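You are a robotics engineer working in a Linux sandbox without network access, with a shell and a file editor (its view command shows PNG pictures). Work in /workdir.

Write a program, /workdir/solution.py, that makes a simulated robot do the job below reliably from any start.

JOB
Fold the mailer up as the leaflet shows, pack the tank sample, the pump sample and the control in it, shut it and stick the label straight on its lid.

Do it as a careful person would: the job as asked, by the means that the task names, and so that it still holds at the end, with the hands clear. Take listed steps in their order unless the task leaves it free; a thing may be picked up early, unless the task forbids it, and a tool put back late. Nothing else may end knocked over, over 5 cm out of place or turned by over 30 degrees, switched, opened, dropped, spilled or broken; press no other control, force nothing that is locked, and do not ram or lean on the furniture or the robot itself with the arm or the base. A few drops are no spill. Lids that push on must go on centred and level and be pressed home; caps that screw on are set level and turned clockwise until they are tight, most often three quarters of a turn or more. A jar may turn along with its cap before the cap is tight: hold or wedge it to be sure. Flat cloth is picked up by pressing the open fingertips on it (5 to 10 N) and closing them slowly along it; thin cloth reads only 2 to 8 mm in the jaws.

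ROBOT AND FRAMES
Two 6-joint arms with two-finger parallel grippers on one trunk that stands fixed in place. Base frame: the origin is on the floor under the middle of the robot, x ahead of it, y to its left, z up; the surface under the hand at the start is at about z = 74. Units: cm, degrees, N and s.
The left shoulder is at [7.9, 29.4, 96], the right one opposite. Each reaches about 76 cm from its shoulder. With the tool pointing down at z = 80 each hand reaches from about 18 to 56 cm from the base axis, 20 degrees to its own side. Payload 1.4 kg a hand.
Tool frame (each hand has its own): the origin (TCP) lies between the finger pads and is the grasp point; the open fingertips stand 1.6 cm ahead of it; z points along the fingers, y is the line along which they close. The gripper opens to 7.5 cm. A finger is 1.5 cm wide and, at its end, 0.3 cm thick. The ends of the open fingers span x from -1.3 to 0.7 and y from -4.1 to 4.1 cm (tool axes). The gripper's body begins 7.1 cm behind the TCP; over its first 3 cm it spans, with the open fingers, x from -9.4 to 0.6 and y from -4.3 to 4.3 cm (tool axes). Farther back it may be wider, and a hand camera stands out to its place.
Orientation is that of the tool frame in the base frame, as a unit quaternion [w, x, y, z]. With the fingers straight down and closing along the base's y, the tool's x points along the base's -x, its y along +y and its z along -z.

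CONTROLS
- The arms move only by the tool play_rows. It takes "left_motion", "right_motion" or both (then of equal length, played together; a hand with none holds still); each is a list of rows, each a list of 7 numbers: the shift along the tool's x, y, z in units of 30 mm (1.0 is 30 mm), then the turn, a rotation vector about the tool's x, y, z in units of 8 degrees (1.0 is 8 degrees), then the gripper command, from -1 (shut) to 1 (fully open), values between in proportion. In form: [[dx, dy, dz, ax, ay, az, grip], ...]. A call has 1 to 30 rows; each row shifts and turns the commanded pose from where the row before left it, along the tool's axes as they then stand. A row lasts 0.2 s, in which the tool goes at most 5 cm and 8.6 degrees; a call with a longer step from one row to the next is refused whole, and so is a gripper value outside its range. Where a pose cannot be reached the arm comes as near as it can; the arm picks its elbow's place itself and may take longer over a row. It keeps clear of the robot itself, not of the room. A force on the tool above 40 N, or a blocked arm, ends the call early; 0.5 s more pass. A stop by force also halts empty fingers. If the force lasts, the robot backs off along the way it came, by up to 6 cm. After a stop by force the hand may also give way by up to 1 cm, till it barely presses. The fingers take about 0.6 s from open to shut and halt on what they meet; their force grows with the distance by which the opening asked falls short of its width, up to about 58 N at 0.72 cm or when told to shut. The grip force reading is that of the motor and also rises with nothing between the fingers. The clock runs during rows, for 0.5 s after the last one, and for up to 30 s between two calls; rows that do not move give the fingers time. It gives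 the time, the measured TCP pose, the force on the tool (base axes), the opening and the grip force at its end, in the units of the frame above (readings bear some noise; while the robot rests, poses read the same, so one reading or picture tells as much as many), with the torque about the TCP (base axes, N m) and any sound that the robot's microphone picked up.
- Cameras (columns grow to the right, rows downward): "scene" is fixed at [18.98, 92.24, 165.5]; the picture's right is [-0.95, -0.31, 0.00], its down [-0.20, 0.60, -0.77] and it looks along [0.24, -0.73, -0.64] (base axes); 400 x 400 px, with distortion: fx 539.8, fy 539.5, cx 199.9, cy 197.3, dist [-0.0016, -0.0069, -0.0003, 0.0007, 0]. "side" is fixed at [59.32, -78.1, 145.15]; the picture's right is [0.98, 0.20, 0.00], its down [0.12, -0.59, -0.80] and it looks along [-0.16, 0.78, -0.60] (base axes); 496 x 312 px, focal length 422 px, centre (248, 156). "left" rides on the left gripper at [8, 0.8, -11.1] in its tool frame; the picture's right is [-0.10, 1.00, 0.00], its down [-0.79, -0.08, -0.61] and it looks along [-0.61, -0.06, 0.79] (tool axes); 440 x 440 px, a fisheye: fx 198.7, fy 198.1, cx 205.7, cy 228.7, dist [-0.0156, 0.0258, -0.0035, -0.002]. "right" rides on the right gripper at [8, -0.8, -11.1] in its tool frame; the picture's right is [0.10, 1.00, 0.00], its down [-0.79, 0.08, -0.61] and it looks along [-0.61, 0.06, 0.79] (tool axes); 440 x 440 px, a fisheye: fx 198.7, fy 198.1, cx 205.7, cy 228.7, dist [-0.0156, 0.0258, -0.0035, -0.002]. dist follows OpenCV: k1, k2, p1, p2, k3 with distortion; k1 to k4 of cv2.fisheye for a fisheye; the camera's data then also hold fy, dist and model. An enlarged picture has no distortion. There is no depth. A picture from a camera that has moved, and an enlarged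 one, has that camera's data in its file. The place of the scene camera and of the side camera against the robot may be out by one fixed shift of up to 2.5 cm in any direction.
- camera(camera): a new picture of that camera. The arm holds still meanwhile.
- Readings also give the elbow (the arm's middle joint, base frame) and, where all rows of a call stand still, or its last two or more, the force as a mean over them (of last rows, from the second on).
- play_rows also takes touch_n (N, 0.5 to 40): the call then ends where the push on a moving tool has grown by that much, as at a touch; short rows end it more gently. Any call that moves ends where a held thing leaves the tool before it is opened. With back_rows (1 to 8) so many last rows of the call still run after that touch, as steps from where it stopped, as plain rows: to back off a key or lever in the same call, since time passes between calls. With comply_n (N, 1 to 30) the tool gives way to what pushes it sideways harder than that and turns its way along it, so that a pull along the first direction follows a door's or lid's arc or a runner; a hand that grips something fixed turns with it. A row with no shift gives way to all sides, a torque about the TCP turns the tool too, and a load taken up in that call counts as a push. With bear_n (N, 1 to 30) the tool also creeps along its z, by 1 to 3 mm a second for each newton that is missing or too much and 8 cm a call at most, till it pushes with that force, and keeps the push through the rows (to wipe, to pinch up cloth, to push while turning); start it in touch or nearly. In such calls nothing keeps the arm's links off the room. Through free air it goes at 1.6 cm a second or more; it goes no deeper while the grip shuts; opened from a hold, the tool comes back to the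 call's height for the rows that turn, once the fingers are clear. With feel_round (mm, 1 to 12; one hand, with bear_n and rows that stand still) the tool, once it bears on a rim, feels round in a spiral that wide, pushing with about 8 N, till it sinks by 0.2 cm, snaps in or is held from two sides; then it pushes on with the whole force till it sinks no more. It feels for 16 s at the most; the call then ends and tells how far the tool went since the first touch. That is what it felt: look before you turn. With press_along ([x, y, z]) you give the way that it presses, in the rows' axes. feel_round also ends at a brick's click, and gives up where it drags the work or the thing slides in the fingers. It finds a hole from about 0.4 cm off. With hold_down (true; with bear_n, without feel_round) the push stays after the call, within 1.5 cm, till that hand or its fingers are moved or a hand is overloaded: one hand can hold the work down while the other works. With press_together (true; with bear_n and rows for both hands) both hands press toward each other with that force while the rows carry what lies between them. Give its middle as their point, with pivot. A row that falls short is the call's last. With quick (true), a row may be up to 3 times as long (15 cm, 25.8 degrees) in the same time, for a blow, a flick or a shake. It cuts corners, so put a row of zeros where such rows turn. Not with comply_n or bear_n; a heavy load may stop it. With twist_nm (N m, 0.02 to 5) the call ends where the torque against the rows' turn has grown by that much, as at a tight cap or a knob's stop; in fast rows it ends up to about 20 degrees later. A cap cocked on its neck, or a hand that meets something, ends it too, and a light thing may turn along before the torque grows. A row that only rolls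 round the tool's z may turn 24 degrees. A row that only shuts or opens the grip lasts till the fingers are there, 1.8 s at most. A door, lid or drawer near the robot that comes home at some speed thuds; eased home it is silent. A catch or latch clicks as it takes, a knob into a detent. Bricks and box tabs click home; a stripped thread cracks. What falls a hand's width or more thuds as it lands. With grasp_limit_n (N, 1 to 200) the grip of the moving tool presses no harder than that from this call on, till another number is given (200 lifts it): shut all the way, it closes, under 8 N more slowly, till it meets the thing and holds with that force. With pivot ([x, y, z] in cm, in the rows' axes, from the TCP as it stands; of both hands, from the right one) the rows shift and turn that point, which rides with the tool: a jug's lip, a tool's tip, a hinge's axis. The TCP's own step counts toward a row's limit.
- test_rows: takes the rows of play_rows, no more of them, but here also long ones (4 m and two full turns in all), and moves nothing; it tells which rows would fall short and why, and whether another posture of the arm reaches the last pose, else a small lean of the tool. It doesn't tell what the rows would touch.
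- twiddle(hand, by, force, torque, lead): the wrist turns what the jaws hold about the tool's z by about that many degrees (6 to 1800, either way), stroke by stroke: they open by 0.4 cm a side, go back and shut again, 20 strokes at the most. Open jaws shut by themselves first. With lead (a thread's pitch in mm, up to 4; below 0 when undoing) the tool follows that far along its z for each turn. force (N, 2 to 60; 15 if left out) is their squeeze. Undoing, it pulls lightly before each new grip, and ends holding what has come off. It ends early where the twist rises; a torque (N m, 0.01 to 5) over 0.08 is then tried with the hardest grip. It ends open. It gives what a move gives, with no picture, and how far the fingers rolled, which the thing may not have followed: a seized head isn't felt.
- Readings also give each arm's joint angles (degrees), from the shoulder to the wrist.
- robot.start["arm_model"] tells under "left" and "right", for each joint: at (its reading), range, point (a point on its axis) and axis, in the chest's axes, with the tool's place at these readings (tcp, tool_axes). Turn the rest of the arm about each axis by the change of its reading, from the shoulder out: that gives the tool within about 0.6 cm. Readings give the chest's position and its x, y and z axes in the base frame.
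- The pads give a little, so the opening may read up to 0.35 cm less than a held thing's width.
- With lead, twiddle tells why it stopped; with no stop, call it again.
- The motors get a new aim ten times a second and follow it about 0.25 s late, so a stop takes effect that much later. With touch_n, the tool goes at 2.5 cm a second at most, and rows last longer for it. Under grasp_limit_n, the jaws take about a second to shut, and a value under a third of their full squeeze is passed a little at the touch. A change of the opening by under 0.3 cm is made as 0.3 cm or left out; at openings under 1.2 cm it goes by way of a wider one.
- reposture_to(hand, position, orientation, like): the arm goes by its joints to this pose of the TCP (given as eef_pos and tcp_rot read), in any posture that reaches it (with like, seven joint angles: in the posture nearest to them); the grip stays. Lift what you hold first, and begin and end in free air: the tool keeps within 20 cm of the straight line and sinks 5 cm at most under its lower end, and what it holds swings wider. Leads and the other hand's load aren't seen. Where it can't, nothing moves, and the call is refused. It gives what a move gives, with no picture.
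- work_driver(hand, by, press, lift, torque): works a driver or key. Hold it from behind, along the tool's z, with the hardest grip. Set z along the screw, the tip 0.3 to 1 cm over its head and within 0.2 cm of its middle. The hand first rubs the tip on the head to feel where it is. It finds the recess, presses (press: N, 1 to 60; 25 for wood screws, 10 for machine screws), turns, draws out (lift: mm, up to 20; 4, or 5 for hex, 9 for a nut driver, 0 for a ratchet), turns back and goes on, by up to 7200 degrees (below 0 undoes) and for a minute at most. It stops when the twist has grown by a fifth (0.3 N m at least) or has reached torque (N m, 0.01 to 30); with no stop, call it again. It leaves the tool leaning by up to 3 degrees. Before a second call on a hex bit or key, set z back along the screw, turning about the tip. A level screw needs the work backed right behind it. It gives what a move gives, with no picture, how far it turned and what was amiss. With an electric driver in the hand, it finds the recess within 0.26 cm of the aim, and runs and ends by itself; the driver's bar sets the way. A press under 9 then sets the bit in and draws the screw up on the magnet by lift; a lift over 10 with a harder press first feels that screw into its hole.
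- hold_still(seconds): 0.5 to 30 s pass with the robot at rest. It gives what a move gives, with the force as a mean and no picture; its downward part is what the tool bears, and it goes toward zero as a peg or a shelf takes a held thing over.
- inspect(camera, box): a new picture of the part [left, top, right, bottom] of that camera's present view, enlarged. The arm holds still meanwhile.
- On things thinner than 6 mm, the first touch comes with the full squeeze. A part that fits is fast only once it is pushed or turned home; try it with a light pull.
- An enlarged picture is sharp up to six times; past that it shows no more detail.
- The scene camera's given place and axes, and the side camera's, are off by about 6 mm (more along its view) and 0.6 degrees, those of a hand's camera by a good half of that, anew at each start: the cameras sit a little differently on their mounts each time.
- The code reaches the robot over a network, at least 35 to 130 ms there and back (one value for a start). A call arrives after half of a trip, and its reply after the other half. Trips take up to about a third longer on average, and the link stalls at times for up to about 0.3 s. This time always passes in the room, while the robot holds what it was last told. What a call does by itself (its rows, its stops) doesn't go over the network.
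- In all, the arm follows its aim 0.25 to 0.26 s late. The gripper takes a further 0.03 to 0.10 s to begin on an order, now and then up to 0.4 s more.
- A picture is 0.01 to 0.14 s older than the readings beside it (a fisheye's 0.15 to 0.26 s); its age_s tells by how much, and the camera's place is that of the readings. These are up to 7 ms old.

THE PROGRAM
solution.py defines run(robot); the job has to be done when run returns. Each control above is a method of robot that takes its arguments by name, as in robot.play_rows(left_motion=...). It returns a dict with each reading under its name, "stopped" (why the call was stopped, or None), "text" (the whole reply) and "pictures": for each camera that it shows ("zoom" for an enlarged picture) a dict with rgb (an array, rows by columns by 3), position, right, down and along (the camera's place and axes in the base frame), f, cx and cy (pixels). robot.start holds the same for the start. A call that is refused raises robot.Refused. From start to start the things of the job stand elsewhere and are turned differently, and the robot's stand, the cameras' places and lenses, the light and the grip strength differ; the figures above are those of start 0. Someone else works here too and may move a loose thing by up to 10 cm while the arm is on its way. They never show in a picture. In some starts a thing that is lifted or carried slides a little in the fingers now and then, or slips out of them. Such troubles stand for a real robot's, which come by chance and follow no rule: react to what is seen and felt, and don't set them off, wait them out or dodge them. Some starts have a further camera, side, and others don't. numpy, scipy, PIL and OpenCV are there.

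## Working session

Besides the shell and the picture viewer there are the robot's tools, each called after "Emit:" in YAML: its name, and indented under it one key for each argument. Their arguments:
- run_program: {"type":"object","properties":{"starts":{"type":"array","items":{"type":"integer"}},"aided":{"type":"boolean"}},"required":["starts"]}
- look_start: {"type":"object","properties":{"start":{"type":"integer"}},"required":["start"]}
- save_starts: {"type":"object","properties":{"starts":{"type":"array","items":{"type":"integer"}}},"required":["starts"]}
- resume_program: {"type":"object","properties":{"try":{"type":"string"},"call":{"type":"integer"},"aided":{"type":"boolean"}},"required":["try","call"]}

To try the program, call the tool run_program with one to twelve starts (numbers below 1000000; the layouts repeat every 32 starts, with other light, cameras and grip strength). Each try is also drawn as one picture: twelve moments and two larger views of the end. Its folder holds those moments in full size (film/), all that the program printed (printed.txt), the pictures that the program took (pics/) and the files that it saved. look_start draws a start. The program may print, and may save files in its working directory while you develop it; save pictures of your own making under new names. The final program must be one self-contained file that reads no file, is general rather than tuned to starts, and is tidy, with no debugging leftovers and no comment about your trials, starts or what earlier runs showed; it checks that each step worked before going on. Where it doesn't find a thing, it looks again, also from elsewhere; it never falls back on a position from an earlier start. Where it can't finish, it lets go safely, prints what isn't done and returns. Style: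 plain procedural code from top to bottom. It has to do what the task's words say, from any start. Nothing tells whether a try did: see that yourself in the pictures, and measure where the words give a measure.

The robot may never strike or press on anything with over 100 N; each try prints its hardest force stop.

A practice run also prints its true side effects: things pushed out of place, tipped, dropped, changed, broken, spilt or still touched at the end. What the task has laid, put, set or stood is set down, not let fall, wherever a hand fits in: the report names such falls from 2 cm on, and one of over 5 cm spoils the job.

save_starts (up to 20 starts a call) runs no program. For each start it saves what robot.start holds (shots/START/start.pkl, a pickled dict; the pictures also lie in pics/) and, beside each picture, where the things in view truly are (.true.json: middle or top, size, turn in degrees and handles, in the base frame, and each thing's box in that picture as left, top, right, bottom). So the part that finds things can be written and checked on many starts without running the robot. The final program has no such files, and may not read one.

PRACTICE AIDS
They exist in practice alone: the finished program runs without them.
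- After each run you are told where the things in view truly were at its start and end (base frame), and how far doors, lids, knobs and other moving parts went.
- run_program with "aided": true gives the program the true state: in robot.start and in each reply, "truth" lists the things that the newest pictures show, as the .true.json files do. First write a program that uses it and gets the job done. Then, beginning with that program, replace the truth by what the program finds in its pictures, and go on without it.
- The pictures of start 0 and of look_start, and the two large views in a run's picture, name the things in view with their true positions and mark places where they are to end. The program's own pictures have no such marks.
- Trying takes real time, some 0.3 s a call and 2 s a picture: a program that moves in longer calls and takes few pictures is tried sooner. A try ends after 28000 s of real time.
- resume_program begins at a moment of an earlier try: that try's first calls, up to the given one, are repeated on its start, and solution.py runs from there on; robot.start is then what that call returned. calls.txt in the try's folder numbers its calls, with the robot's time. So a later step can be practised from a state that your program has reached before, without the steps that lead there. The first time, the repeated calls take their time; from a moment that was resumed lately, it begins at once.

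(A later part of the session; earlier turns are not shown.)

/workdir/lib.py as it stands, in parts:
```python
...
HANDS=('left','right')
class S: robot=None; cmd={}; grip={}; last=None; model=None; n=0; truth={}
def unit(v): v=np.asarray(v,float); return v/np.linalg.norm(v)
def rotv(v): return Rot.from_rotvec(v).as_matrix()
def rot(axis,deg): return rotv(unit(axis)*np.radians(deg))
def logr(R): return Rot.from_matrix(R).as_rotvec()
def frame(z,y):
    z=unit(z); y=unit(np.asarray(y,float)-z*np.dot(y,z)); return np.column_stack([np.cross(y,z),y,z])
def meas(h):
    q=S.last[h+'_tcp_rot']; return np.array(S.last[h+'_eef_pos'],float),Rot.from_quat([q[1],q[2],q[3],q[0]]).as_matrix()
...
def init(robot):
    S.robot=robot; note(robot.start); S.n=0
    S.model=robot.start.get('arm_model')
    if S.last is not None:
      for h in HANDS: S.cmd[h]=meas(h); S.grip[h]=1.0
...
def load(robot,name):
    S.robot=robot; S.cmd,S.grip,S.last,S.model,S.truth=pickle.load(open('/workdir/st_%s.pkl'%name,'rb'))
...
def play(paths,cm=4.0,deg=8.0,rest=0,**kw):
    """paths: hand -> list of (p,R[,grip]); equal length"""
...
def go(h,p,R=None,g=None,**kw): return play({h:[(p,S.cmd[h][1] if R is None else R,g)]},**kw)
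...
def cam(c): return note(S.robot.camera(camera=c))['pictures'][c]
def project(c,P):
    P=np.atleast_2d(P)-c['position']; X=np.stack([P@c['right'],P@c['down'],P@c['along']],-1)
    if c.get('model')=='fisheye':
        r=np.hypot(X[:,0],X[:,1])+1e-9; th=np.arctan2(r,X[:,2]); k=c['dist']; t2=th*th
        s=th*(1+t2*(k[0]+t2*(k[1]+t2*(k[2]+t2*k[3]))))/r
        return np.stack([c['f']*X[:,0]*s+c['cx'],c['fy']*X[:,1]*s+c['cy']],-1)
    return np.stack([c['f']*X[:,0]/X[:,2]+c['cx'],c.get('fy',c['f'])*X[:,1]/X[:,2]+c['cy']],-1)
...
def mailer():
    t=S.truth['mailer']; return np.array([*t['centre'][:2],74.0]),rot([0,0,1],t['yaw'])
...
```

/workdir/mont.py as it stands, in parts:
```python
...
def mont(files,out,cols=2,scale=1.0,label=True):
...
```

View /workdir/v/a.png

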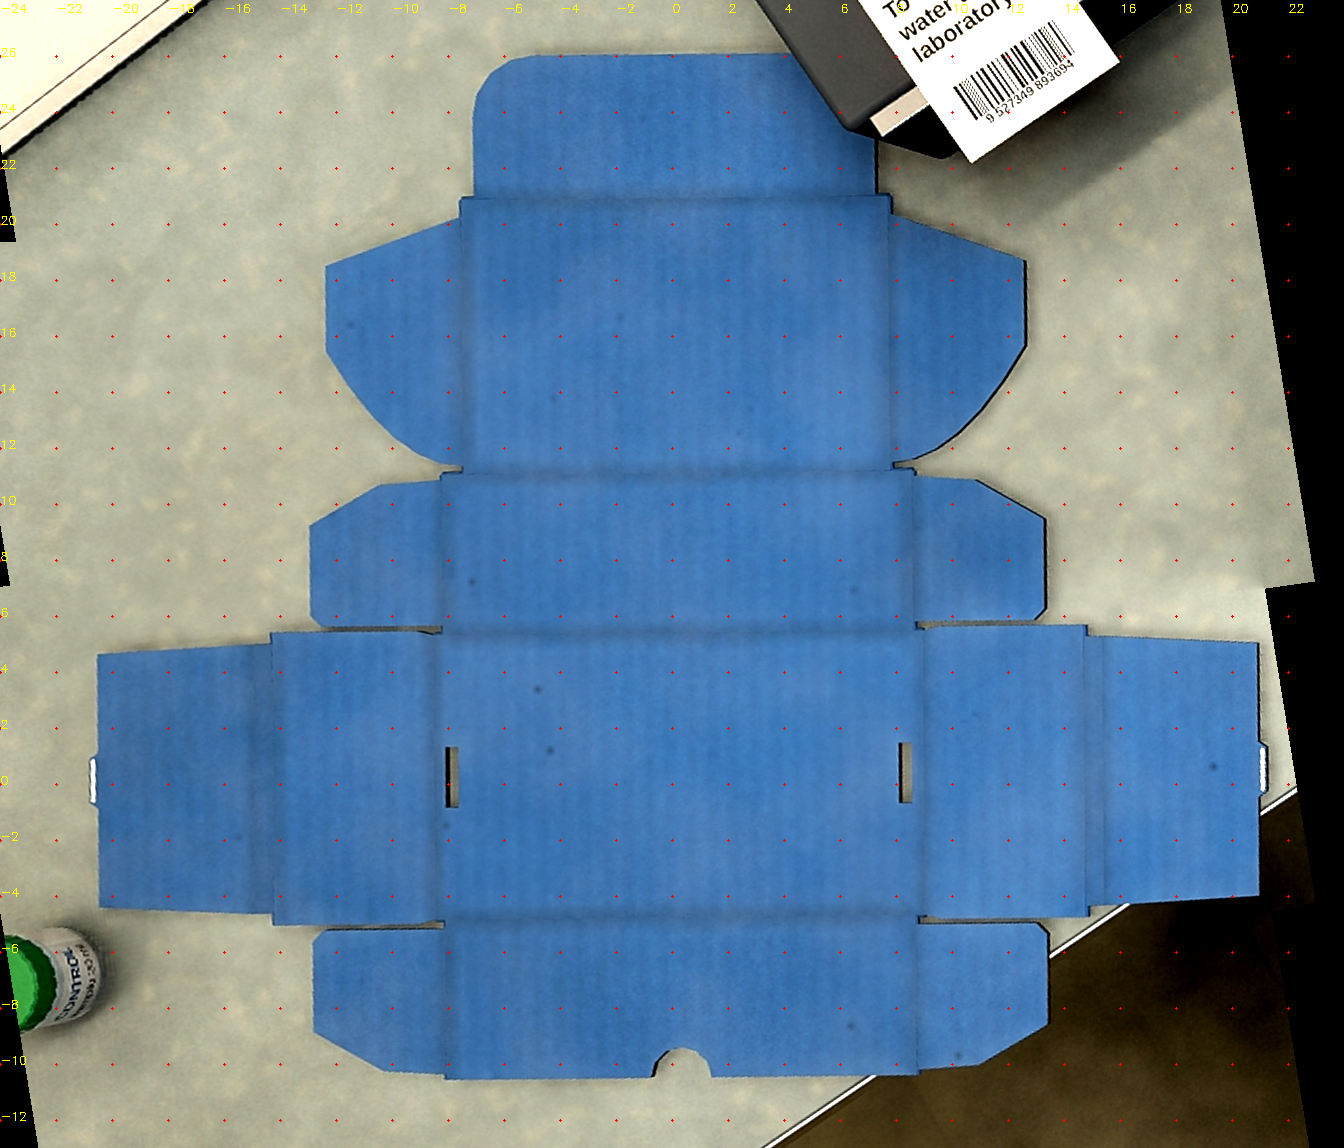

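View /workdir/v/b.png

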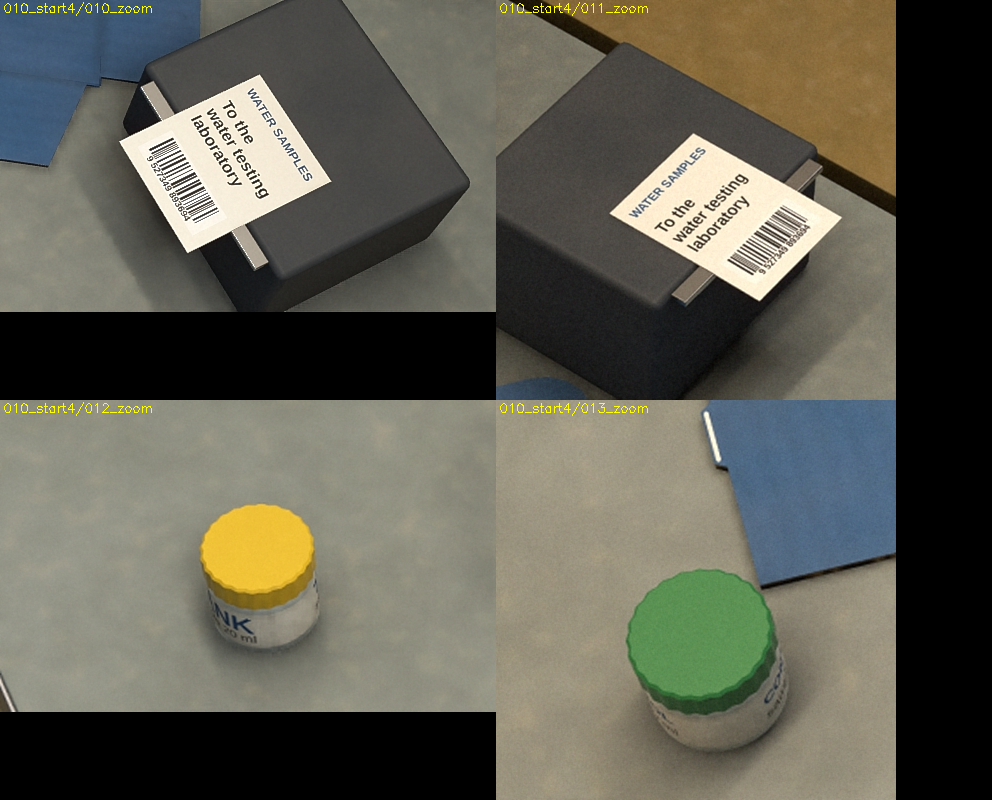

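```bash
cd /workdir; cat > vis.py <<'E'
from lib import *
from scipy.ndimage import map_coordinates
from scipy.optimize import least_squares
HALF=[(0,-9.87),(0.5,-10.0),(0.87,-10.37),(1.0,-10.87),(8.53,-10.87),(8.53,-10.7),(10.67,-10.53),(13.2,-9.07),(13.2,-5.78),(12.89,-5.45),(8.53,-5.44),None,
 (8.79,-5.25),(14.69,-5.25),(14.69,-4.85),(20.88,-4.53),(20.88,-0.9),None,(20.88,0.9),(20.88,4.53),(14.69,4.85),(14.69,5.25),(8.79,5.25),None,
 (8.53,5.44),(12.89,5.45),(13.2,5.78),(13.2,9.07),(10.67,10.53),(8.53,10.7),None,(7.77,11.23),(8.9,11.45),(9.95,12.1),(11.0,13.1),(11.9,14.25),(12.6,15.35),(12.6,18.41),(7.77,20.2),(7.77,20.85),None,
 (7.27,20.9),(7.27,23.7),(7.1,24.55),(6.62,25.28),(5.9,25.76),(5.07,25.93),(0,25.93)]
def outline(step=0.5):
    P=[];N=[]
    for a,b in zip(HALF[:-1],HALF[1:]):
        if a is None or b is None: continue
        a=np.array(a,float);b=np.array(b,float);L=np.linalg.norm(b-a)
        if L<0.8: continue
        if abs(a[1])<5.5 and abs(b[1])<5.5 and abs(a[1])>5.2 and abs(b[1])>5.2:
            if max(a[0],b[0])<14: continue
            a[0]=max(a[0],13.4);b[0]=max(b[0],13.4);L=np.linalg.norm(b-a)
        n=max(1,int((L-0.4)/step));d=(b-a)/L
        for f in (np.arange(n)+.5)/n:
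            p=a+d*(0.2+f*(L-0.4))
            for s in (1,-1): P.append([s*p[0],p[1],0.3]);N.append([s*d[1],-d[0],0])
    return np.array(P),np.array(N)
def blue(rgb):
    f=rgb.astype(np.float32); return f[...,2]-f[...,0]
def moved(c,x,about):
    """camera moved by rotation x[3:] about point and shift x[:3]"""
    R=rotv(x[3:]);k=dict(c);k['position']=about+R@(c['position']-about)+x[:3]
    for a in ('right','down','along'):k[a]=R@c[a]
    return k
def find_edges(c,P,N,reach,B):
    u=project(c,P);t=project(c,P+np.cross(N,[0,0,1])*0.1)-u;m=project(c,P+N*0.1)-u
    n=np.stack([t[:,1],-t[:,0]],-1);n/=np.linalg.norm(n,axis=1)[:,None];n*=np.sign((n*m).sum(1))[:,None]
    s=np.arange(-reach-3,reach+3.01,0.5);U=u[:,None]+s[None,:,None]*n[:,None]
    prof=map_coordinates(B,[U[...,1],U[...,0]],order=1,cval=np.nan)
    lum=map_coordinates(c['rgb'].max(2).astype(np.float32),[U[...,1],U[...,0]],order=1)
    g=prof[:,:-4]-prof[:,4:];g=np.nan_to_num(g)[:,4:-4];ss=s[6:-6]
    k=np.clip(np.argmax(g*(1-0.3*(ss/reach)**2),1),1,len(ss)-2);i=np.arange(len(P))
    a,b,d=g[i,k-1],g[i,k],g[i,k+1];off=ss[k]+0.25*np.clip((a-d)/np.minimum(a-2*b+d,-1e-3),-1,1)
    inside=prof[i,k+1];ok=(b>0.3*np.maximum(inside,1))&(inside>15)&(b>10)&(lum[i,np.minimum(k+12,len(s)-1)]>0.55*lum[i,k+1])
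    if c.get('model')=='fisheye': ok&=np.hypot(u[:,0]-c['cx'],u[:,1]-c['cy'])<212
    return u+off[:,None]*n,n,ok
def fit_cam(c,o,M,about,reaches=(18,12,8,5,3,2),x0=None,draw=None):
    P,N=outline();P=o+P@M.T;N=N@M.T;B=cv2.GaussianBlur(blue(c['rgb']),(0,0),0.6);x=np.zeros(6) if x0 is None else x0
    for reach in reaches:
        q,n,ok=find_edges(moved(c,x,about),P,N,reach,B)
        f=lambda x:np.r_[((project(moved(c,x,about),P[ok])-q[ok])*n[ok]).sum(1),x[:3]/3,x[3:]/0.2]
        r=least_squares(f,x,loss='cauchy',f_scale=max(0.4,reach/5));x=r.x
    res=r.fun[:-6];inl=np.abs(res)<0.8
    cov=np.linalg.inv(r.jac.T@r.jac)*0.3**2
    if draw is not None:
        im=cv2.resize(c['rgb'][:,:,::-1],None,fx=2,fy=2,interpolation=cv2.INTER_CUBIC)
        for p,k in zip(project(moved(c,x,about),P),ok): cv2.circle(im,tuple(int(round(v)) for v in (p+.5)*2-.5),1,(0,255,0) if k else (0,0,255),-1)
        draw.append(im)
    return x,dict(n=int(inl.sum()),of=int(ok.sum()),rms=float(np.sqrt(np.mean(res[inl]**2))),sd=np.sqrt(np.diag(cov)),res=res,ok=ok)
E
python3 - <<'E'
from vis import *
import json,mont
np.set_printoptions(precision=2,suppress=True,linewidth=160)
dr=[]
for s in range(0,12):
    d=pickle.load(open(f'shots/{s}/start.pkl','rb'))
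    t=[t for f in ('scene','left','side','right') for t in json.load(open(f'shots/{s}/pics/000_{f}.true.json'))['things'] if t['name']=='mailer'][0]
    o=np.array([*t['centre'][:2],74]);M=rot([0,0,1],t['yaw'])
    for h in HANDS:
        x,i=fit_cam(d['pictures'][h],o,M,np.array(d[h+'_eef_pos']),draw=dr)
        print(s,h,x[:3],np.degrees(x[3:]),i['n'],i['of'],round(i['rms'],2),i['sd'][:3])
mont.mont(dr[:1]+dr[3:6],'v/a.png',2,0.8)
E
```

```text
0 left [-0.03  0.27 -0.02] [-1.31 -0.53 -1.22] 192 192 0.19 [0.03 0.04 0.05]
0 right [ 0.13  0.66 -0.48] [ 1.68 -0.08 -5.02] 162 163 0.15 [0.05 0.05 0.07]
1 left [-0.34  0.44 -0.44] [ 3.71 -2.01 -3.18] 118 123 0.19 [0.16 0.19 0.17]
1 right [ 0.5   0.39 -0.32] [ 1.3  -1.16  3.  ] 180 180 0.17 [0.03 0.04 0.03]
2 left [ 0.71 -0.17 -0.49] [-1.87  1.61  1.17] 172 172 0.14 [0.06 0.07 0.07]
2 right [-0.06  0.02 -0.07] [-0.6  -0.32  0.  ] 173 173 0.21 [0.03 0.07 0.04]
3 left [ 0.41  0.62 -0.34] [ 0.6   0.5  -2.34] 143 144 0.15 [0.05 0.06 0.08]
3 right [-0.59  1.   -0.01] [ 1.49 -1.68 -5.6 ] 171 171 0.14 [0.04 0.06 0.05]
4 left [ 1.25 -0.33  0.01] [-1.41  1.42 -1.99] 148 149 0.21 [0.18 0.1  0.23]
4 right [-0.69  0.27 -0.25] [-0.86 -2.12  1.41] 172 172 0.22 [0.06 0.04 0.09]
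5 left [ 0.26  0.   -0.85] [ 1.14  2.21 -1.6 ] 190 191 0.18 [0.05 0.05 0.07]
5 right [-1.26  1.95 -0.  ] [ 5.12 -4.57 -0.49] 203 205 0.17 [0.02 0.04 0.05]
6 left [0.31 1.01 0.33] [1.29 0.93 1.68] 165 165 0.18 [0.06 0.05 0.07]
6 right [-0.17  0.29 -0.05] [-0.83 -1.1   2.02] 182 186 0.18 [0.05 0.04 0.07]
7 left [ 0.39 -0.89  0.47] [-2.69  1.83  2.18] 189 191 0.18 [0.11 0.05 0.16]
7 right [-1.25  1.66  0.1 ] [ 3.4  -6.85  3.03] 159 159 0.18 [0.03 0.06 0.05]
8 left [-0.37  0.08  0.4 ] [-1.21 -0.48 -1.1 ] 191 193 0.17 [0.07 0.06 0.12]
8 right [-0.35  0.99  0.18] [ 1.22 -4.5  -3.58] 167 168 0.19 [0.04 0.06 0.04]
9 left [0.13 0.42 0.13] [-0.58  1.19  1.6 ] 163 163 0.16 [0.06 0.05 0.08]
9 right [ 0.07 -0.17 -0.03] [ 0.75  1.36 -0.89] 190 190 0.17 [0.02 0.04 0.05]
10 left [-0.38 -0.37 -0.06] [-3.25 -0.11 -1.82] 188 189 0.2 [0.04 0.04 0.06]
10 right [-0.27  0.34 -0.59] [-1.27 -1.89  0.78] 201 201 0.21 [0.03 0.04 0.03]
11 left [-0.24  0.55 -0.25] [3.01 0.5  0.99] 146 146 0.19 [0.04 0.04 0.07]
11 right [ 0.07  0.54 -0.49] [ 0.18 -2.33  3.05] 169 170 0.18 [0.02 0.07 0.04]
```

View /workdir/v/a.png

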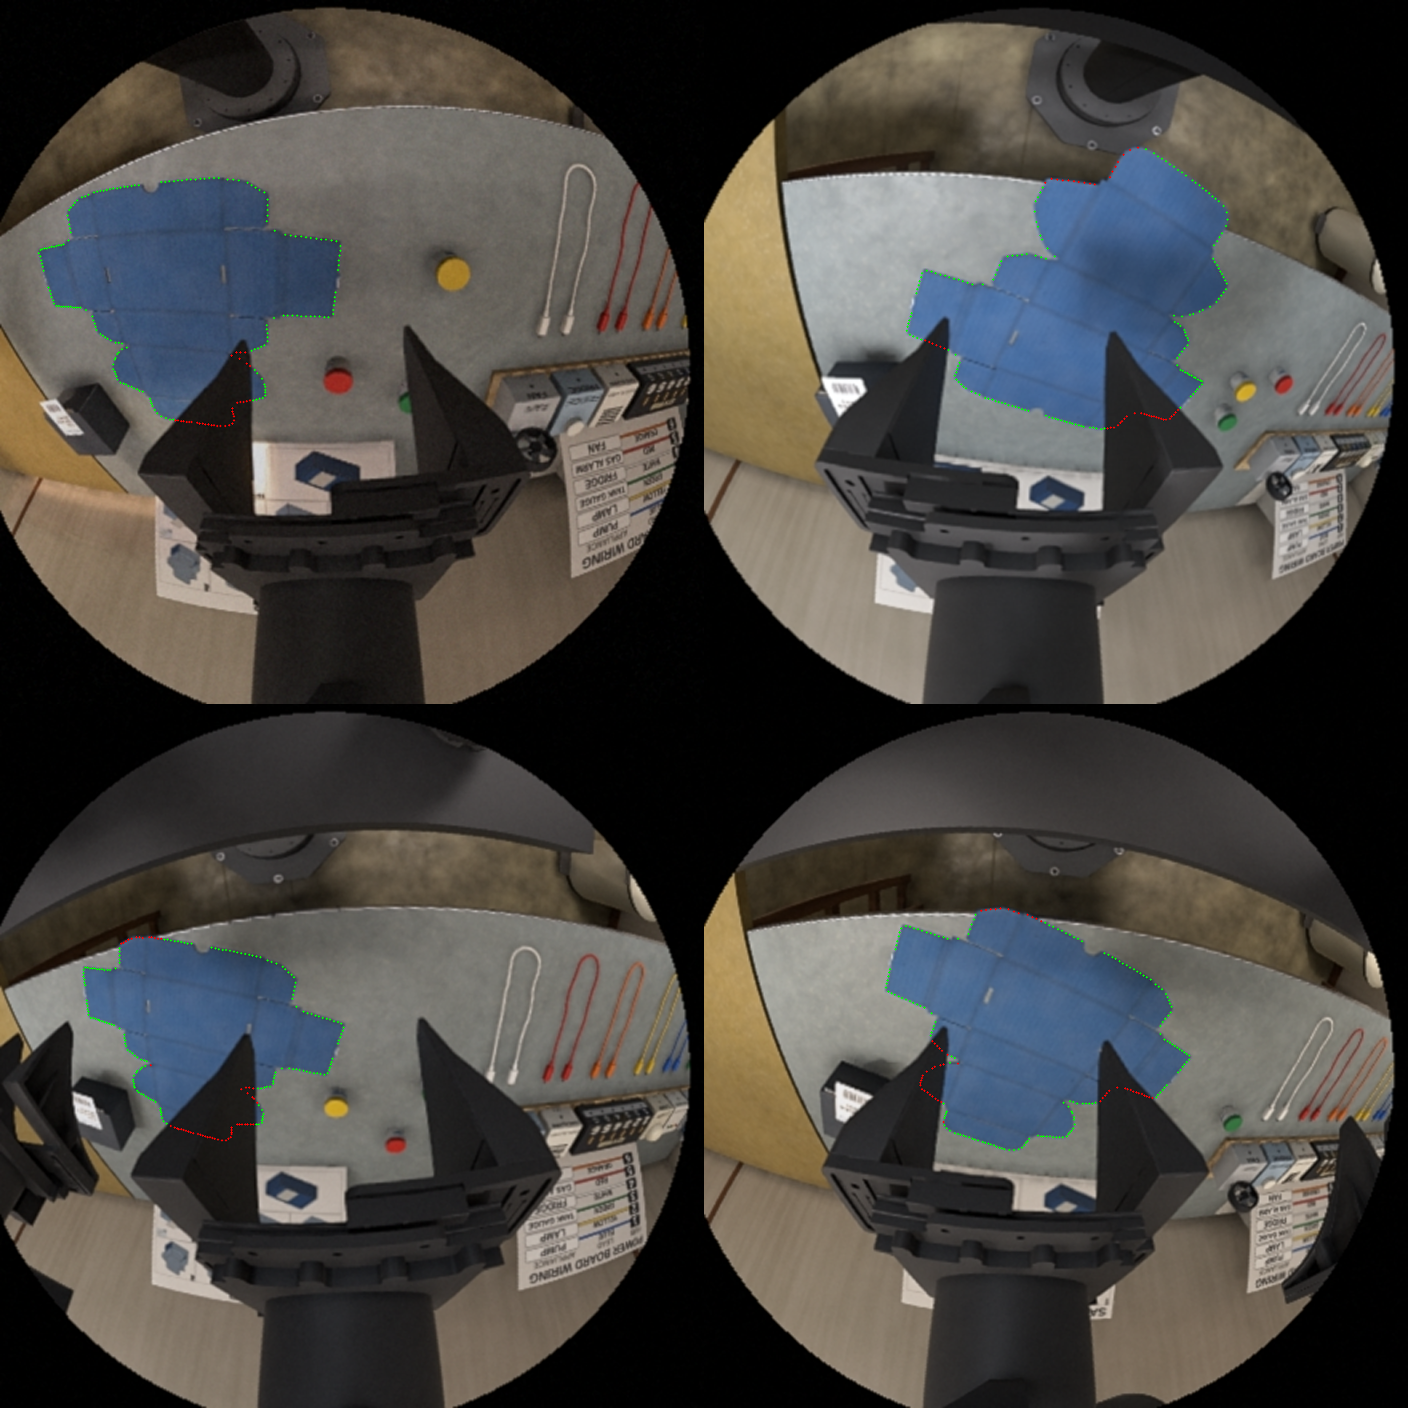

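```bash
cd /workdir; cat > kin.py <<'E'
from lib import *
J=[0,1,3,4,5,6]
def rod(a,t):
    K=np.array([[0,-a[2],a[1]],[a[2],0,-a[0]],[-a[1],a[0],0]]); return np.eye(3)+np.sin(t)*K+(1-np.cos(t))*K@K
def chain(h):
    m=S.model[h]
    U,_,V=np.linalg.svd(np.array(m['tool_axes']).T)
    return dict(at=np.radians(m['at'])[J],rng=np.radians(m['range'])[J],pt=np.array(m['point'])[J]+[0,0,96],ax=np.array([unit(m['axis'][j]) for j in J]),tcp=np.array(m['tcp'])+[0,0,96],R=U@V)
CH={}
def fk(h,q):
    if h not in CH: CH[h]=chain(h)
    c=CH[h];R=np.eye(3);t=np.zeros(3);pts=[];axs=[]
    for a,p,d in zip(c['ax'],c['pt'],q-c['at']):
        pts.append(R@p+t);axs.append(R@a);Q=rod(a,d);t=t+R@(p-Q@p);R=R@Q
    return R@c['tcp']+t,R@c['R'],np.array(pts),np.array(axs)
def jac(p,pts,axs): return np.vstack([np.cross(axs,p-pts).T,axs.T])
def joints(h,r=None): return np.radians((r or S.last)[h+'_joint angles'])[J]
def ik(h,p,R,q=None,it=40):
    if h not in CH: CH[h]=chain(h)
    c=CH[h];q=c['at'].copy() if q is None else q.copy();W=np.array([1,1,1,15,15,15.])
    for _ in range(it):
        a,A,pts,axs=fk(h,q);e=np.r_[p-a,logr(R@A.T)]*W
        if np.linalg.norm(e)<0.01:break
        Jm=jac(a,pts,axs)*W[:,None];d=np.linalg.solve(Jm.T@Jm+0.3*np.eye(6),Jm.T@e)
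        q=np.clip(q+d*min(1,0.4/np.abs(d).max()),c['rng'][:,0],c['rng'][:,1])
    a,A,_,_=fk(h,q)
    return q,np.linalg.norm(np.r_[p-a,logr(R@A.T)]*W),np.degrees(np.minimum(q-c['rng'][:,0],c['rng'][:,1]-q))
E
cat > solution.py <<'E'
import sys; sys.path.insert(0,'/workdir')
from kin import *
def run(robot):
    init(robot)
    o,M=mailer(); rng=np.random.default_rng(1); data=[]
    park={h:(np.array([24,s*42,98.]),frame([0,0,-1],[0,1,0]),1) for h,s in (('left',1),('right',-1))}
    play({h:[park[h]] for h in HANDS})
    for h,s in (('left',1),('right',-1)):
        k=0;q=joints(h)
        while k<22:
            p=o+[rng.uniform(-8,8),rng.uniform(-12,12),rng.uniform(8,16)]
            z=unit([rng.uniform(-.3,.8),-s*rng.uniform(-.3,.9),-1]); a=rng.uniform(-1.6,1.6)
            R=frame(z,[np.sin(a),np.cos(a),0])
            if (p+R@[8,0,-11.1])[2]<83: continue
            q2,e,m=ik(h,p,R,q)
            if e>0.05 or m.min()<10 or m[2]<20: continue
            q=q2;k+=1
            go(h,p,R,[1,0,-0.98][k%3],rest=1)
            c=cam(h); data.append((h,{k:v for k,v in S.last.items() if k!='pictures'},c))
        go(h,*park[h])
    pickle.dump((S.model,o,M,data),open('cal.pkl','wb'))
E
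```

```text
(no output)
```

Emit:
run_program:
  starts: [5,7]
  aided: true

```text
start 5: the program ran to its end; ended at 122 s after 91 calls; force stops 0; side effects: none; picture: runs/011_start5/film.png
truly, at the start (base frame, cm): mailer middle [35.8, 17.1, 74.1], turned -102.0 degrees; tank sample middle [57.0, 31.7, 75.7], turned -164.0 degrees; mailer inside top [36.2, 17.0, 74.3], turned -102.0 degrees; pump sample middle [53.2, 43.5, 75.7], turned 166.0 degrees; control middle [50.4, 32.3, 75.7], turned -49.0 degrees; label middle [56.3, -17.3, 81.5], turned -91.0 degrees; mailer right front ear middle [25.7, 8.4, 74.1], turned to -0.0 degrees (shut 90.0, open 0.0); mailer right wall top middle [32.5, 2.5, 74.1], turned to -0.0 degrees (shut 90.0, open 0.0); mailer right outer wall middle [33.2, 5.7, 74.1], turned to -0.0 degrees (shut 90.0, open 0.0); mailer right inner wall middle [31.9, -0.6, 74.1], turned to -0.0 degrees (shut 90.0, open 0.0); mailer front wall middle [27.9, 18.9, 74.1], turned to 0.0 degrees (shut 90.0, open 0.0); mailer right back ear middle [41.2, 4.9, 74.1], turned to 0.0 degrees (shut 90.0, open 0.0); mailer left inner wall middle [39.7, 34.8, 74.1], turned to -0.0 degrees (shut 90.0, open 0.0); mailer left front ear middle [30.4, 29.3, 74.1], turned to -0.0 degrees (shut 90.0, open 0.0); mailer left wall top middle [39.0, 31.8, 74.1], turned to -0.0 degrees (shut 90.0, open 0.0); mailer left outer wall middle [38.3, 28.6, 74.1], turned to -0.0 degrees (shut 90.0, open 0.0)
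truly, at the end (base frame, cm): mailer middle [35.8, 17.1, 74.1], turned -102.0 degrees; tank sample middle [57.0, 31.7, 75.7], turned -164.0 degrees; mailer inside top [36.2, 17.0, 74.3], turned -102.0 degrees; pump sample middle [53.2, 43.5, 75.7], turned 166.0 degrees; control middle [50.4, 32.3, 75.7], turned -49.0 degrees; label middle [56.3, -17.3, 81.5], turned -91.0 degrees; mailer left front ear middle [30.4, 29.3, 74.1], turned to -0.0 degrees (shut 90.0, open 0.0); mailer left inner wall middle [39.7, 34.8, 74.1], turned to -0.0 degrees (shut 90.0, open 0.0); mailer left wall top middle [39.0, 31.8, 74.1], turned to -0.0 degrees (shut 90.0, open 0.0); mailer left outer wall middle [38.3, 28.6, 74.1], turned to -0.0 degrees (shut 90.0, open 0.0); white lead middle [38.4, 59.0, 74.2]; mailer front wall middle [27.9, 18.9, 74.1], turned to 0.0 degrees (shut 90.0, open 0.0); mailer left back ear middle [45.8, 25.9, 74.1], turned to 0.0 degrees (shut 90.0, open 0.0); white plug middle [50.4, 56.8, 74.6], turned -90.0 degrees; red lead middle [38.4, 71.0, 74.2]; white plug middle [50.4, 61.2, 74.6], turned -90.0 degrees
truly, parts that move: mailer right front ear turns from 90 (shut) to 0 (open) degrees: -0 at the start, -0 to -0 on the way, -0 at the end; mailer right wall top turns from 90 (shut) to 0 (open) degrees: -0 at the start, -0 to -0 on the way, -0 at the end; mailer right outer wall turns from 90 (shut) to 0 (open) degrees: -0 at the start, -0 to -0 on the way, -0 at the end; mailer right inner wall turns from 90 (shut) to 0 (open) degrees: -0 at the start, -0 to -0 on the way, -0 at the end; mailer front wall turns from 90 (shut) to 0 (open) degrees: 0 at the start, 0 to 0 on the way, 0 at the end; mailer right back ear turns from 90 (shut) to 0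 (open) degrees: 0 at the start, 0 to 0 on the way, 0 at the end; mailer left inner wall turns from 90 (shut) to 0 (open) degrees: -0 at the start, -0 to -0 on the way, -0 at the end; mailer left front ear turns from 90 (shut) to 0 (open) degrees: -0 at the start, -0 to -0 on the way, -0 at the end

start 7: the program ran to its end; ended at 115 s after 91 calls; force stops 0; side effects: none; picture: runs/011_start7/film.png
truly, at the start (base frame, cm): mailer middle [37.3, 1.8, 74.1], turned -120.0 degrees; tank sample middle [33.3, 22.5, 75.7], turned 46.0 degrees; mailer inside top [37.6, 1.6, 74.3], turned -120.0 degrees; pump sample middle [46.0, 29.9, 75.7], turned -178.0 degrees; control middle [53.8, 23.5, 75.7], turned -12.0 degrees; label middle [51.4, -35.1, 81.5], turned -54.0 degrees; mailer right front ear middle [25.1, -3.6, 74.1], turned to -0.0 degrees (shut 90.0, open 0.0); mailer right outer wall middle [31.4, -8.4, 74.1], turned to -0.0 degrees (shut 90.0, open 0.0); mailer right wall top middle [29.8, -11.2, 74.1], turned to -0.0 degrees (shut 90.0, open 0.0); mailer front wall middle [30.3, 5.8, 74.1], turned to 0.0 degrees (shut 90.0, open 0.0); mailer right inner wall middle [28.3, -14.0, 74.1], turned to 0.0 degrees (shut 90.0, open 0.0); mailer right back ear middle [38.8, -11.5, 74.1], turned to 0.0 degrees (shut 90.0, open 0.0); mailer back wall middle [44.3, -2.2, 74.1], turned to -0.0 degrees (shut 90.0, open 0.0); mailer left front ear middle [35.8, 15.0, 74.1], turned to -0.0 degrees (shut 90.0, open 0.0); mailer right lid wing middle [46.3, -14.7, 74.1], turned to 0.0 degrees (shut 90.0, open 0.0); mailer left outer wall middle [43.1, 12.0, 74.1], turned to -0.0 degrees (shut 90.0, open 0.0)
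truly, at the end (base frame, cm): mailer middle [37.3, 1.8, 74.1], turned -120.0 degrees; tank sample middle [29.7, 26.3, 75.7], turned 48.0 degrees; mailer inside top [37.6, 1.6, 74.3], turned -120.0 degrees; pump sample middle [46.0, 29.9, 75.7], turned -178.0 degrees; control middle [53.8, 23.5, 75.7], turned -12.0 degrees; label middle [51.4, -35.1, 81.5], turned -54.0 degrees; white lead middle [38.4, 44.0, 74.2]; red lead middle [38.4, 56.0, 74.2]; white plug middle [50.4, 41.8, 74.6], turned -90.0 degrees; white plug middle [50.4, 46.2, 74.6], turned -90.0 degrees; mailer left front ear middle [35.8, 15.0, 74.1], turned to -0.0 degrees (shut 90.0, open 0.0); red plug middle [50.4, 53.8, 74.6], turned -90.0 degrees; mailer right inner wall middle [28.3, -14.0, 74.1], turned to 0.0 degrees (shut 90.0, open 0.0); label feeder middle [54.8, -32.6, 77.7], turned -54.0 degrees; red plug middle [50.4, 58.2, 74.6], turned -90.0 degrees; mailer left inner wall middle [46.3, 17.5, 74.1], turned to -0.0 degrees (shut 90.0, open 0.0)
truly, parts that move: mailer right front ear turns from 90 (shut) to 0 (open) degrees: -0 at the start, -0 to -0 on the way, -0 at the end; mailer right outer wall turns from 90 (shut) to 0 (open) degrees: -0 at the start, -0 to -0 on the way, -0 at the end; mailer right wall top turns from 90 (shut) to 0 (open) degrees: -0 at the start, -0 to -0 on the way, -0 at the end; mailer front wall turns from 90 (shut) to 0 (open) degrees: 0 at the start, 0 to 0 on the way, 0 at the end; mailer right inner wall turns from 90 (shut) to 0 (open) degrees: 0 at the start, 0 to 0 on the way, 0 at the end; mailer right back ear turns from 90 (shut) to 0 (open) degrees: 0 at the start, 0 to 0 on the way, 0 at the end; mailer back wall turns from 90 (shut) to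 0 (open) degrees: -0 at the start, -0 to -0 on the way, -0 at the end; mailer left front ear turns from 90 (shut) to 0 (open) degrees: -0 at the start, -0 to -0 on the way, -0 at the end
```

```bash
cd /workdir; ls -la --time-style=full-iso runs/01[12]*/{solution.py,cal.pkl}
```

```text
-rw-r--r-- 1 agent agent 25787037 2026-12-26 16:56:01.650716746 +0000 runs/011_start5/cal.pkl
-rw-r--r-- 1 agent agent      964 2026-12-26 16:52:24.294240995 +0000 runs/011_start5/solution.py
-rw-r--r-- 1 agent agent 25786926 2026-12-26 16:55:51.374716370 +0000 runs/011_start7/cal.pkl
-rw-r--r-- 1 agent agent      964 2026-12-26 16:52:24.097986506 +0000 runs/011_start7/solution.py
```

```bash
cd /workdir; cat > calan.py <<'E'
from vis import *
from kin import *
import kin
np.set_printoptions(precision=2,suppress=True,linewidth=180)
out={}
for run in ('011_start5','011_start7'):
    S.model,o,M,data=pickle.load(open(f'runs/{run}/cal.pkl','rb'));kin.CH.clear()
    for h in HANDS:
        rows=[]
        for hh,r,c in data:
            if hh!=h: continue
            S.last=r;p,R=meas(h);q=joints(h);pf,Rf,pts,axs=fk(h,q)
            best=None
            for re in ((18,12,8,5,3,2),(35,25,18,12,8,5,3,2)):
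                x,i=fit_cam(c,o,M,p,re)
                if best is None or i['n']>best[1]['n']: best=x,i
                if i['n']>120 and i['n']>.9*i['of']: break
            x,i=best
            print(run,h,np.degrees(q).round(0),'fkerr',round(np.linalg.norm(pf-p),2),'world',x[:3],'tool',R.T@x[:3],np.degrees(R.T@x[3:]),i['n'],i['of'],round(i['rms'],2))
            if i['n']>70 and i['n']>.85*i['of']: rows.append((q,p,R,pts,axs,x,i['sd'],r,c))
        out[run,h]=rows
pickle.dump(out,open('v/cal2.pkl','wb'))
E
python3 calan.py | awk 'NR<=10 || (NR>22 && NR<=36)'
```

```text
011_start5 left [  0.  -2. 149.  -4.  87.  12.] fkerr 0.02 world [ 0.6   0.15 -1.01] tool [0.08 0.25 1.15] [-2.5   1.41  1.13] 150 151 0.28
011_start5 left [ 9. 45. 76. 67. 58.  3.] fkerr 0.03 world [ 0.2  -0.12 -1.15] tool [-0.41  0.49  0.98] [-2.68  1.11  0.4 ] 132 133 0.18
011_start5 left [ 14.   9. 126.  36. 100.  31.] fkerr 0.04 world [ 0.39  0.67 -0.8 ] tool [-0.39  0.46  0.94] [-2.89  0.19  1.85] 144 144 0.25
011_start5 left [ 36.  10. 116.  44.  78. -51.] fkerr 0.04 world [ 0.44  0.14 -1.13] tool [0.43 0.45 1.06] [-0.26  3.47  0.75] 111 111 0.17
011_start5 left [ 20.  32.  91.  58.  96. -66.] fkerr 0.04 world [ 0.17 -0.09 -0.71] tool [-0.17  0.15  0.7 ] [0.63 2.91 1.61] 161 161 0.26
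011_start5 left [ 40.   7. 129.   9.  91. -31.] fkerr 0.06 world [ 0.82  0.18 -1.09] tool [0.51 0.44 1.2 ] [-0.96  3.32  1.91] 121 121 0.2
011_start5 left [ 18.  13. 121.  50.  63. -51.] fkerr 0.02 world [ 0.14 -0.46 -0.97] tool [-0.15  0.32  1.02] [-0.6   3.05  0.61] 132 132 0.19
011_start5 left [ 29.  14. 111.  35.  82. -16.] fkerr 0.06 world [ 0.6   0.22 -0.99] tool [0.14 0.61 0.99] [-2.05  2.67  1.21] 153 153 0.17
011_start5 left [ 28. -14. 146.  24. 106. -28.] fkerr 0.01 world [ 0.78  0.29 -0.69] tool [-0.02  0.42  1.  ] [-1.09  2.56  2.32] 162 162 0.21
011_start5 left [ 33.  -6. 144.  -1.  79.  33.] fkerr 0.05 world [ 1.21  0.24 -1.49] tool [-0.31  1.2   1.49] [-3.77  0.38  1.26] 153 153 0.22
011_start5 right [54. 44. 88.  8. 77. 13.] fkerr 0.04 world [-1.71  0.8   1.26] tool [-0.08  2.14 -0.76] [-1.22 -6.08 -1.11] 136 136 0.14
011_start5 right [40. 42. 79. 24. 77. 66.] fkerr 0.07 world [-1.71  0.99  1.72] tool [ 1.84  1.28 -1.35] [-5.64 -2.79 -1.34] 151 151 0.18
011_start5 right [ 49.  28. 107.  15.  74.  74.] fkerr 0.06 world [-1.47  0.95  1.63] tool [ 1.85  1.13 -1.02] [-5.78 -1.94 -1.38] 169 173 0.18
011_start5 right [ 58.  65.  39.  30.  94. -22.] fkerr 0.09 world [-2.17  0.55  1.07] tool [-1.05  1.78 -1.38] [ 2.13 -6.14  0.66] 91 91 0.19
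011_start5 right [ 65.  59.  51.  60. 108.  22.] fkerr 0.05 world [-1.91  1.61 -0.08] tool [ 0.29  2.42 -0.56] [-2.18 -5.99  2.39] 185 186 0.24
011_start5 right [ 60.  27.  99.  25.  97. -23.] fkerr 0.03 world [-1.89  1.22  0.93] tool [-1.35  1.75 -1.03] [ 2.32 -6.34  0.89] 206 207 0.22
011_start5 right [ 71.  56.  57.  52. 120. -19.] fkerr 0.08 world [-2.23  1.22 -0.1 ] tool [-1.12  2.01 -1.08] [ 1.91 -5.52  3.42] 183 186 0.23
011_start5 right [ 47.  34. 106.  -4.  96.  12.] fkerr 0.02 world [-1.8   0.98  1.61] tool [-0.34  1.92 -1.73] [-1.76 -6.64  0.84] 167 168 0.18
011_start5 right [ 71.  47.  74.  37. 117.  -6.] fkerr 0.04 world [-2.34  1.31  0.24] tool [-0.76  2.26 -1.25] [ 0.48 -6.1   3.03] 186 187 0.26
011_start5 right [59. 56. 49. 58. 96. 70.] fkerr 0.04 world [-1.95  1.8   0.73] tool [ 2.13  1.53 -0.82] [-5.8  -2.5   0.84] 188 189 0.23
011_start5 right [ 53.  33. 100.   6. 103.  55.] fkerr 0.09 world [-2.08  1.33  1.71] tool [ 1.18  1.96 -1.95] [-5.47 -3.63  1.57] 156 157 0.21
011_start5 right [ 49.  26. 113.  11.  60. -36.] fkerr 0.08 world [-1.1   0.64  1.12] tool [-1.23  1.13 -0.31] [ 3.18 -4.75 -2.86] 148 148 0.16
011_start5 right [ 53.  43.  68.  52. 118.  70.] fkerr 0.03 world [-1.73  2.14  0.81] tool [ 1.67  1.55 -1.75] [-5.53 -2.33  3.33] 139 139 0.18
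011_start5 right [55. 36. 87. 37. 94. 61.] fkerr 0.05 world [-1.49  1.57  1.02] tool [ 1.42  1.68 -0.95] [-5.48 -3.46  0.87] 194 196 0.21
```

```bash
cd /workdir; cat > calan2.py <<'E'
from vis import *
from kin import *
np.set_printoptions(precision=2,suppress=True,linewidth=180)
out=pickle.load(open('v/cal2.pkl','rb'))
def grav(p,R,pts,axs):
    # rough gravity torques (N m)
    cs=[(1.2,(pts[1]+pts[2])/2,2),(0.9,(pts[2]+pts[3])/2,3),(0.45,(pts[3]+pts[4])/2,4),(0.4,pts[5],5),(0.7,p+R@[-4,0,-10],6)]
    return np.array([sum(m*np.cross(c-pts[j],[0,0,-9.81])@axs[j]/100 for m,c,k in cs if j<k) for j in range(6)])
for key,rows in out.items():
  for mode in ('off','off+flex','off+flex+sign','off+gain','off+flex+gain','off+flex+sin'):
    A=[];b=[];prev=None
    for q,p,R,pts,axs,x,sd,r,c in rows:
        Jm=jac(p,pts,axs);g=grav(p,R,pts,axs)
        cp=c['position']
        cam_=np.block([[R,np.cross(R.T,p-cp).T],[np.zeros((3,3)),R]])
        wd=np.array([[1,0,0,0,0,0],[0,1,0,0,0,0],[*np.cross([0,0,1],p-[36,9,0]),0,0,1]]).T
        cols=[Jm,cam_,wd]
        if 'flex' in mode: cols.append(Jm*g)
        if 'sign' in mode: cols.append(Jm*np.tanh(g/0.05)*[0,0,0,0,1,1])
        if 'gain' in mode: cols.append(Jm*(q-np.radians([0,30,90,30,90,0])))
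        if 'sin' in mode: cols+= [Jm*np.sin(2*q),Jm*np.cos(2*q)]
        w=np.array([1,1,1,25,25,25])
        A.append(np.hstack(cols)*w[:,None]);b.append(x*w)
    A=np.vstack(A);b=np.hstack(b)
    pr=np.r_[[0.05]*6,[.35]*3,[.006]*3,.03,.03,.005,[0.02]*(A.shape[1]-15)]
    th=np.linalg.solve(A.T@A/0.01+np.diag(1/pr**2),A.T@b/0.01)
    res=(b-A@th).reshape(-1,6);res[:,3:]*=57.3/25
    print(key,mode,len(rows),'rms',np.sqrt((res**2).mean(0)))
    if mode in('off','off+flex+sign'):print('      off',np.degrees(th[:6]),'cam',th[6:9],np.degrees(th[9:12]),'rest',np.degrees(th[15:]))
E
python3 calan2.py
```

```text
('011_start5', 'left') off 22 rms [0.16 0.23 0.17 0.34 0.22 0.17]
      off [ 0.39  0.99 -0.97  1.99  2.49 -1.2 ] cam [-0.33 -0.04  0.94] [-0.16 -0.16  0.  ] rest []
('011_start5', 'left') off+flex 22 rms [0.13 0.23 0.1  0.33 0.2  0.17]
('011_start5', 'left') off+flex+sign 22 rms [0.13 0.23 0.1  0.31 0.2  0.16]
      off [ 0.53  1.6  -2.44  1.96  2.64 -1.02] cam [-0.33  0.01  0.98] [-0.1  -0.2  -0.01] rest [ 0.   -0.07  0.26  0.35 -2.18  0.01  0.    0.    0.    0.    0.39  0.04]
('011_start5', 'left') off+gain 22 rms [0.09 0.14 0.11 0.34 0.23 0.3 ]
('011_start5', 'left') off+flex+gain 22 rms [0.09 0.14 0.11 0.33 0.19 0.3 ]
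('011_start5', 'left') off+flex+sin 22 rms [0.08 0.13 0.1  0.3  0.2  0.29]
('011_start5', 'right') off 22 rms [0.33 0.48 0.59 0.92 0.57 0.23]
      off [ 1.93 -2.59  5.67 -8.84  0.48  1.25] cam [ 0.71  0.32 -0.92] [-0.27 -0.55  0.01] rest []
('011_start5', 'right') off+flex 22 rms [0.25 0.41 0.55 0.89 0.54 0.21]
('011_start5', 'right') off+flex+sign 22 rms [0.25 0.41 0.55 0.89 0.54 0.19]
      off [ 1.97 -1.09 -7.73 -8.83  0.56  1.47] cam [ 0.6   0.36 -0.83] [-0.14 -0.42 -0.03] rest [ 0.   -0.21  2.72 -1.06  0.17  0.02  0.    0.    0.    0.    0.11  0.28]
('011_start5', 'right') off+gain 22 rms [0.27 0.41 0.58 0.9  0.55 0.24]
('011_start5', 'right') off+flex+gain 22 rms [0.24 0.4  0.55 0.83 0.51 0.23]
('011_start5', 'right') off+flex+sin 22 rms [0.23 0.38 0.54 0.8  0.51 0.24]
('011_start7', 'left') off 22 rms [0.17 0.26 0.16 0.27 0.19 0.18]
      off [-1.75  2.3  -2.73  4.59  0.2   1.62] cam [ 0.31  0.03 -0.16] [-0.39 -0.41 -0.03] rest []
('011_start7', 'left') off+flex 22 rms [0.15 0.23 0.12 0.3  0.27 0.19]
('011_start7', 'left') off+flex+sign 22 rms [0.15 0.22 0.12 0.29 0.26 0.19]
      off [-1.7   2.74 -4.56  4.52  0.29  1.73] cam [ 0.3   0.08 -0.09] [-0.33 -0.41 -0.04] rest [ 0.   -0.05  0.32  0.54 -0.67  0.02  0.    0.    0.    0.    0.1   0.33]
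('011_start7', 'left') off+gain 22 rms [0.12 0.14 0.13 0.3  0.26 0.29]
('011_start7', 'left') off+flex+gain 22 rms [0.1  0.13 0.12 0.26 0.22 0.27]
('011_start7', 'left') off+flex+sin 22 rms [0.09 0.13 0.11 0.25 0.21 0.27]
('011_start7', 'right') off 22 rms [0.2  0.2  0.28 0.29 0.25 0.22]
      off [ 2.65 -1.95  3.99 -8.2   2.24 -2.97] cam [ 0.69  0.04 -1.05] [-0.09 -0.5  -0.04] rest []
('011_start7', 'right') off+flex 22 rms [0.14 0.16 0.19 0.28 0.26 0.22]
('011_start7', 'right') off+flex+sign 22 rms [0.14 0.16 0.19 0.28 0.26 0.23]
      off [ 2.65 -4.03  2.78 -7.9   2.41 -2.86] cam [ 0.66  0.09 -0.92] [-0.23 -0.39 -0.04] rest [ 0.    0.17  0.35 -0.48 -0.32  0.    0.    0.    0.    0.    0.12  0.08]
('011_start7', 'right') off+gain 22 rms [0.1  0.12 0.18 0.24 0.26 0.25]
('011_start7', 'right') off+flex+gain 22 rms [0.09 0.12 0.19 0.23 0.24 0.25]
('011_start7', 'right') off+flex+sin 22 rms [0.09 0.13 0.17 0.22 0.23 0.25]
```

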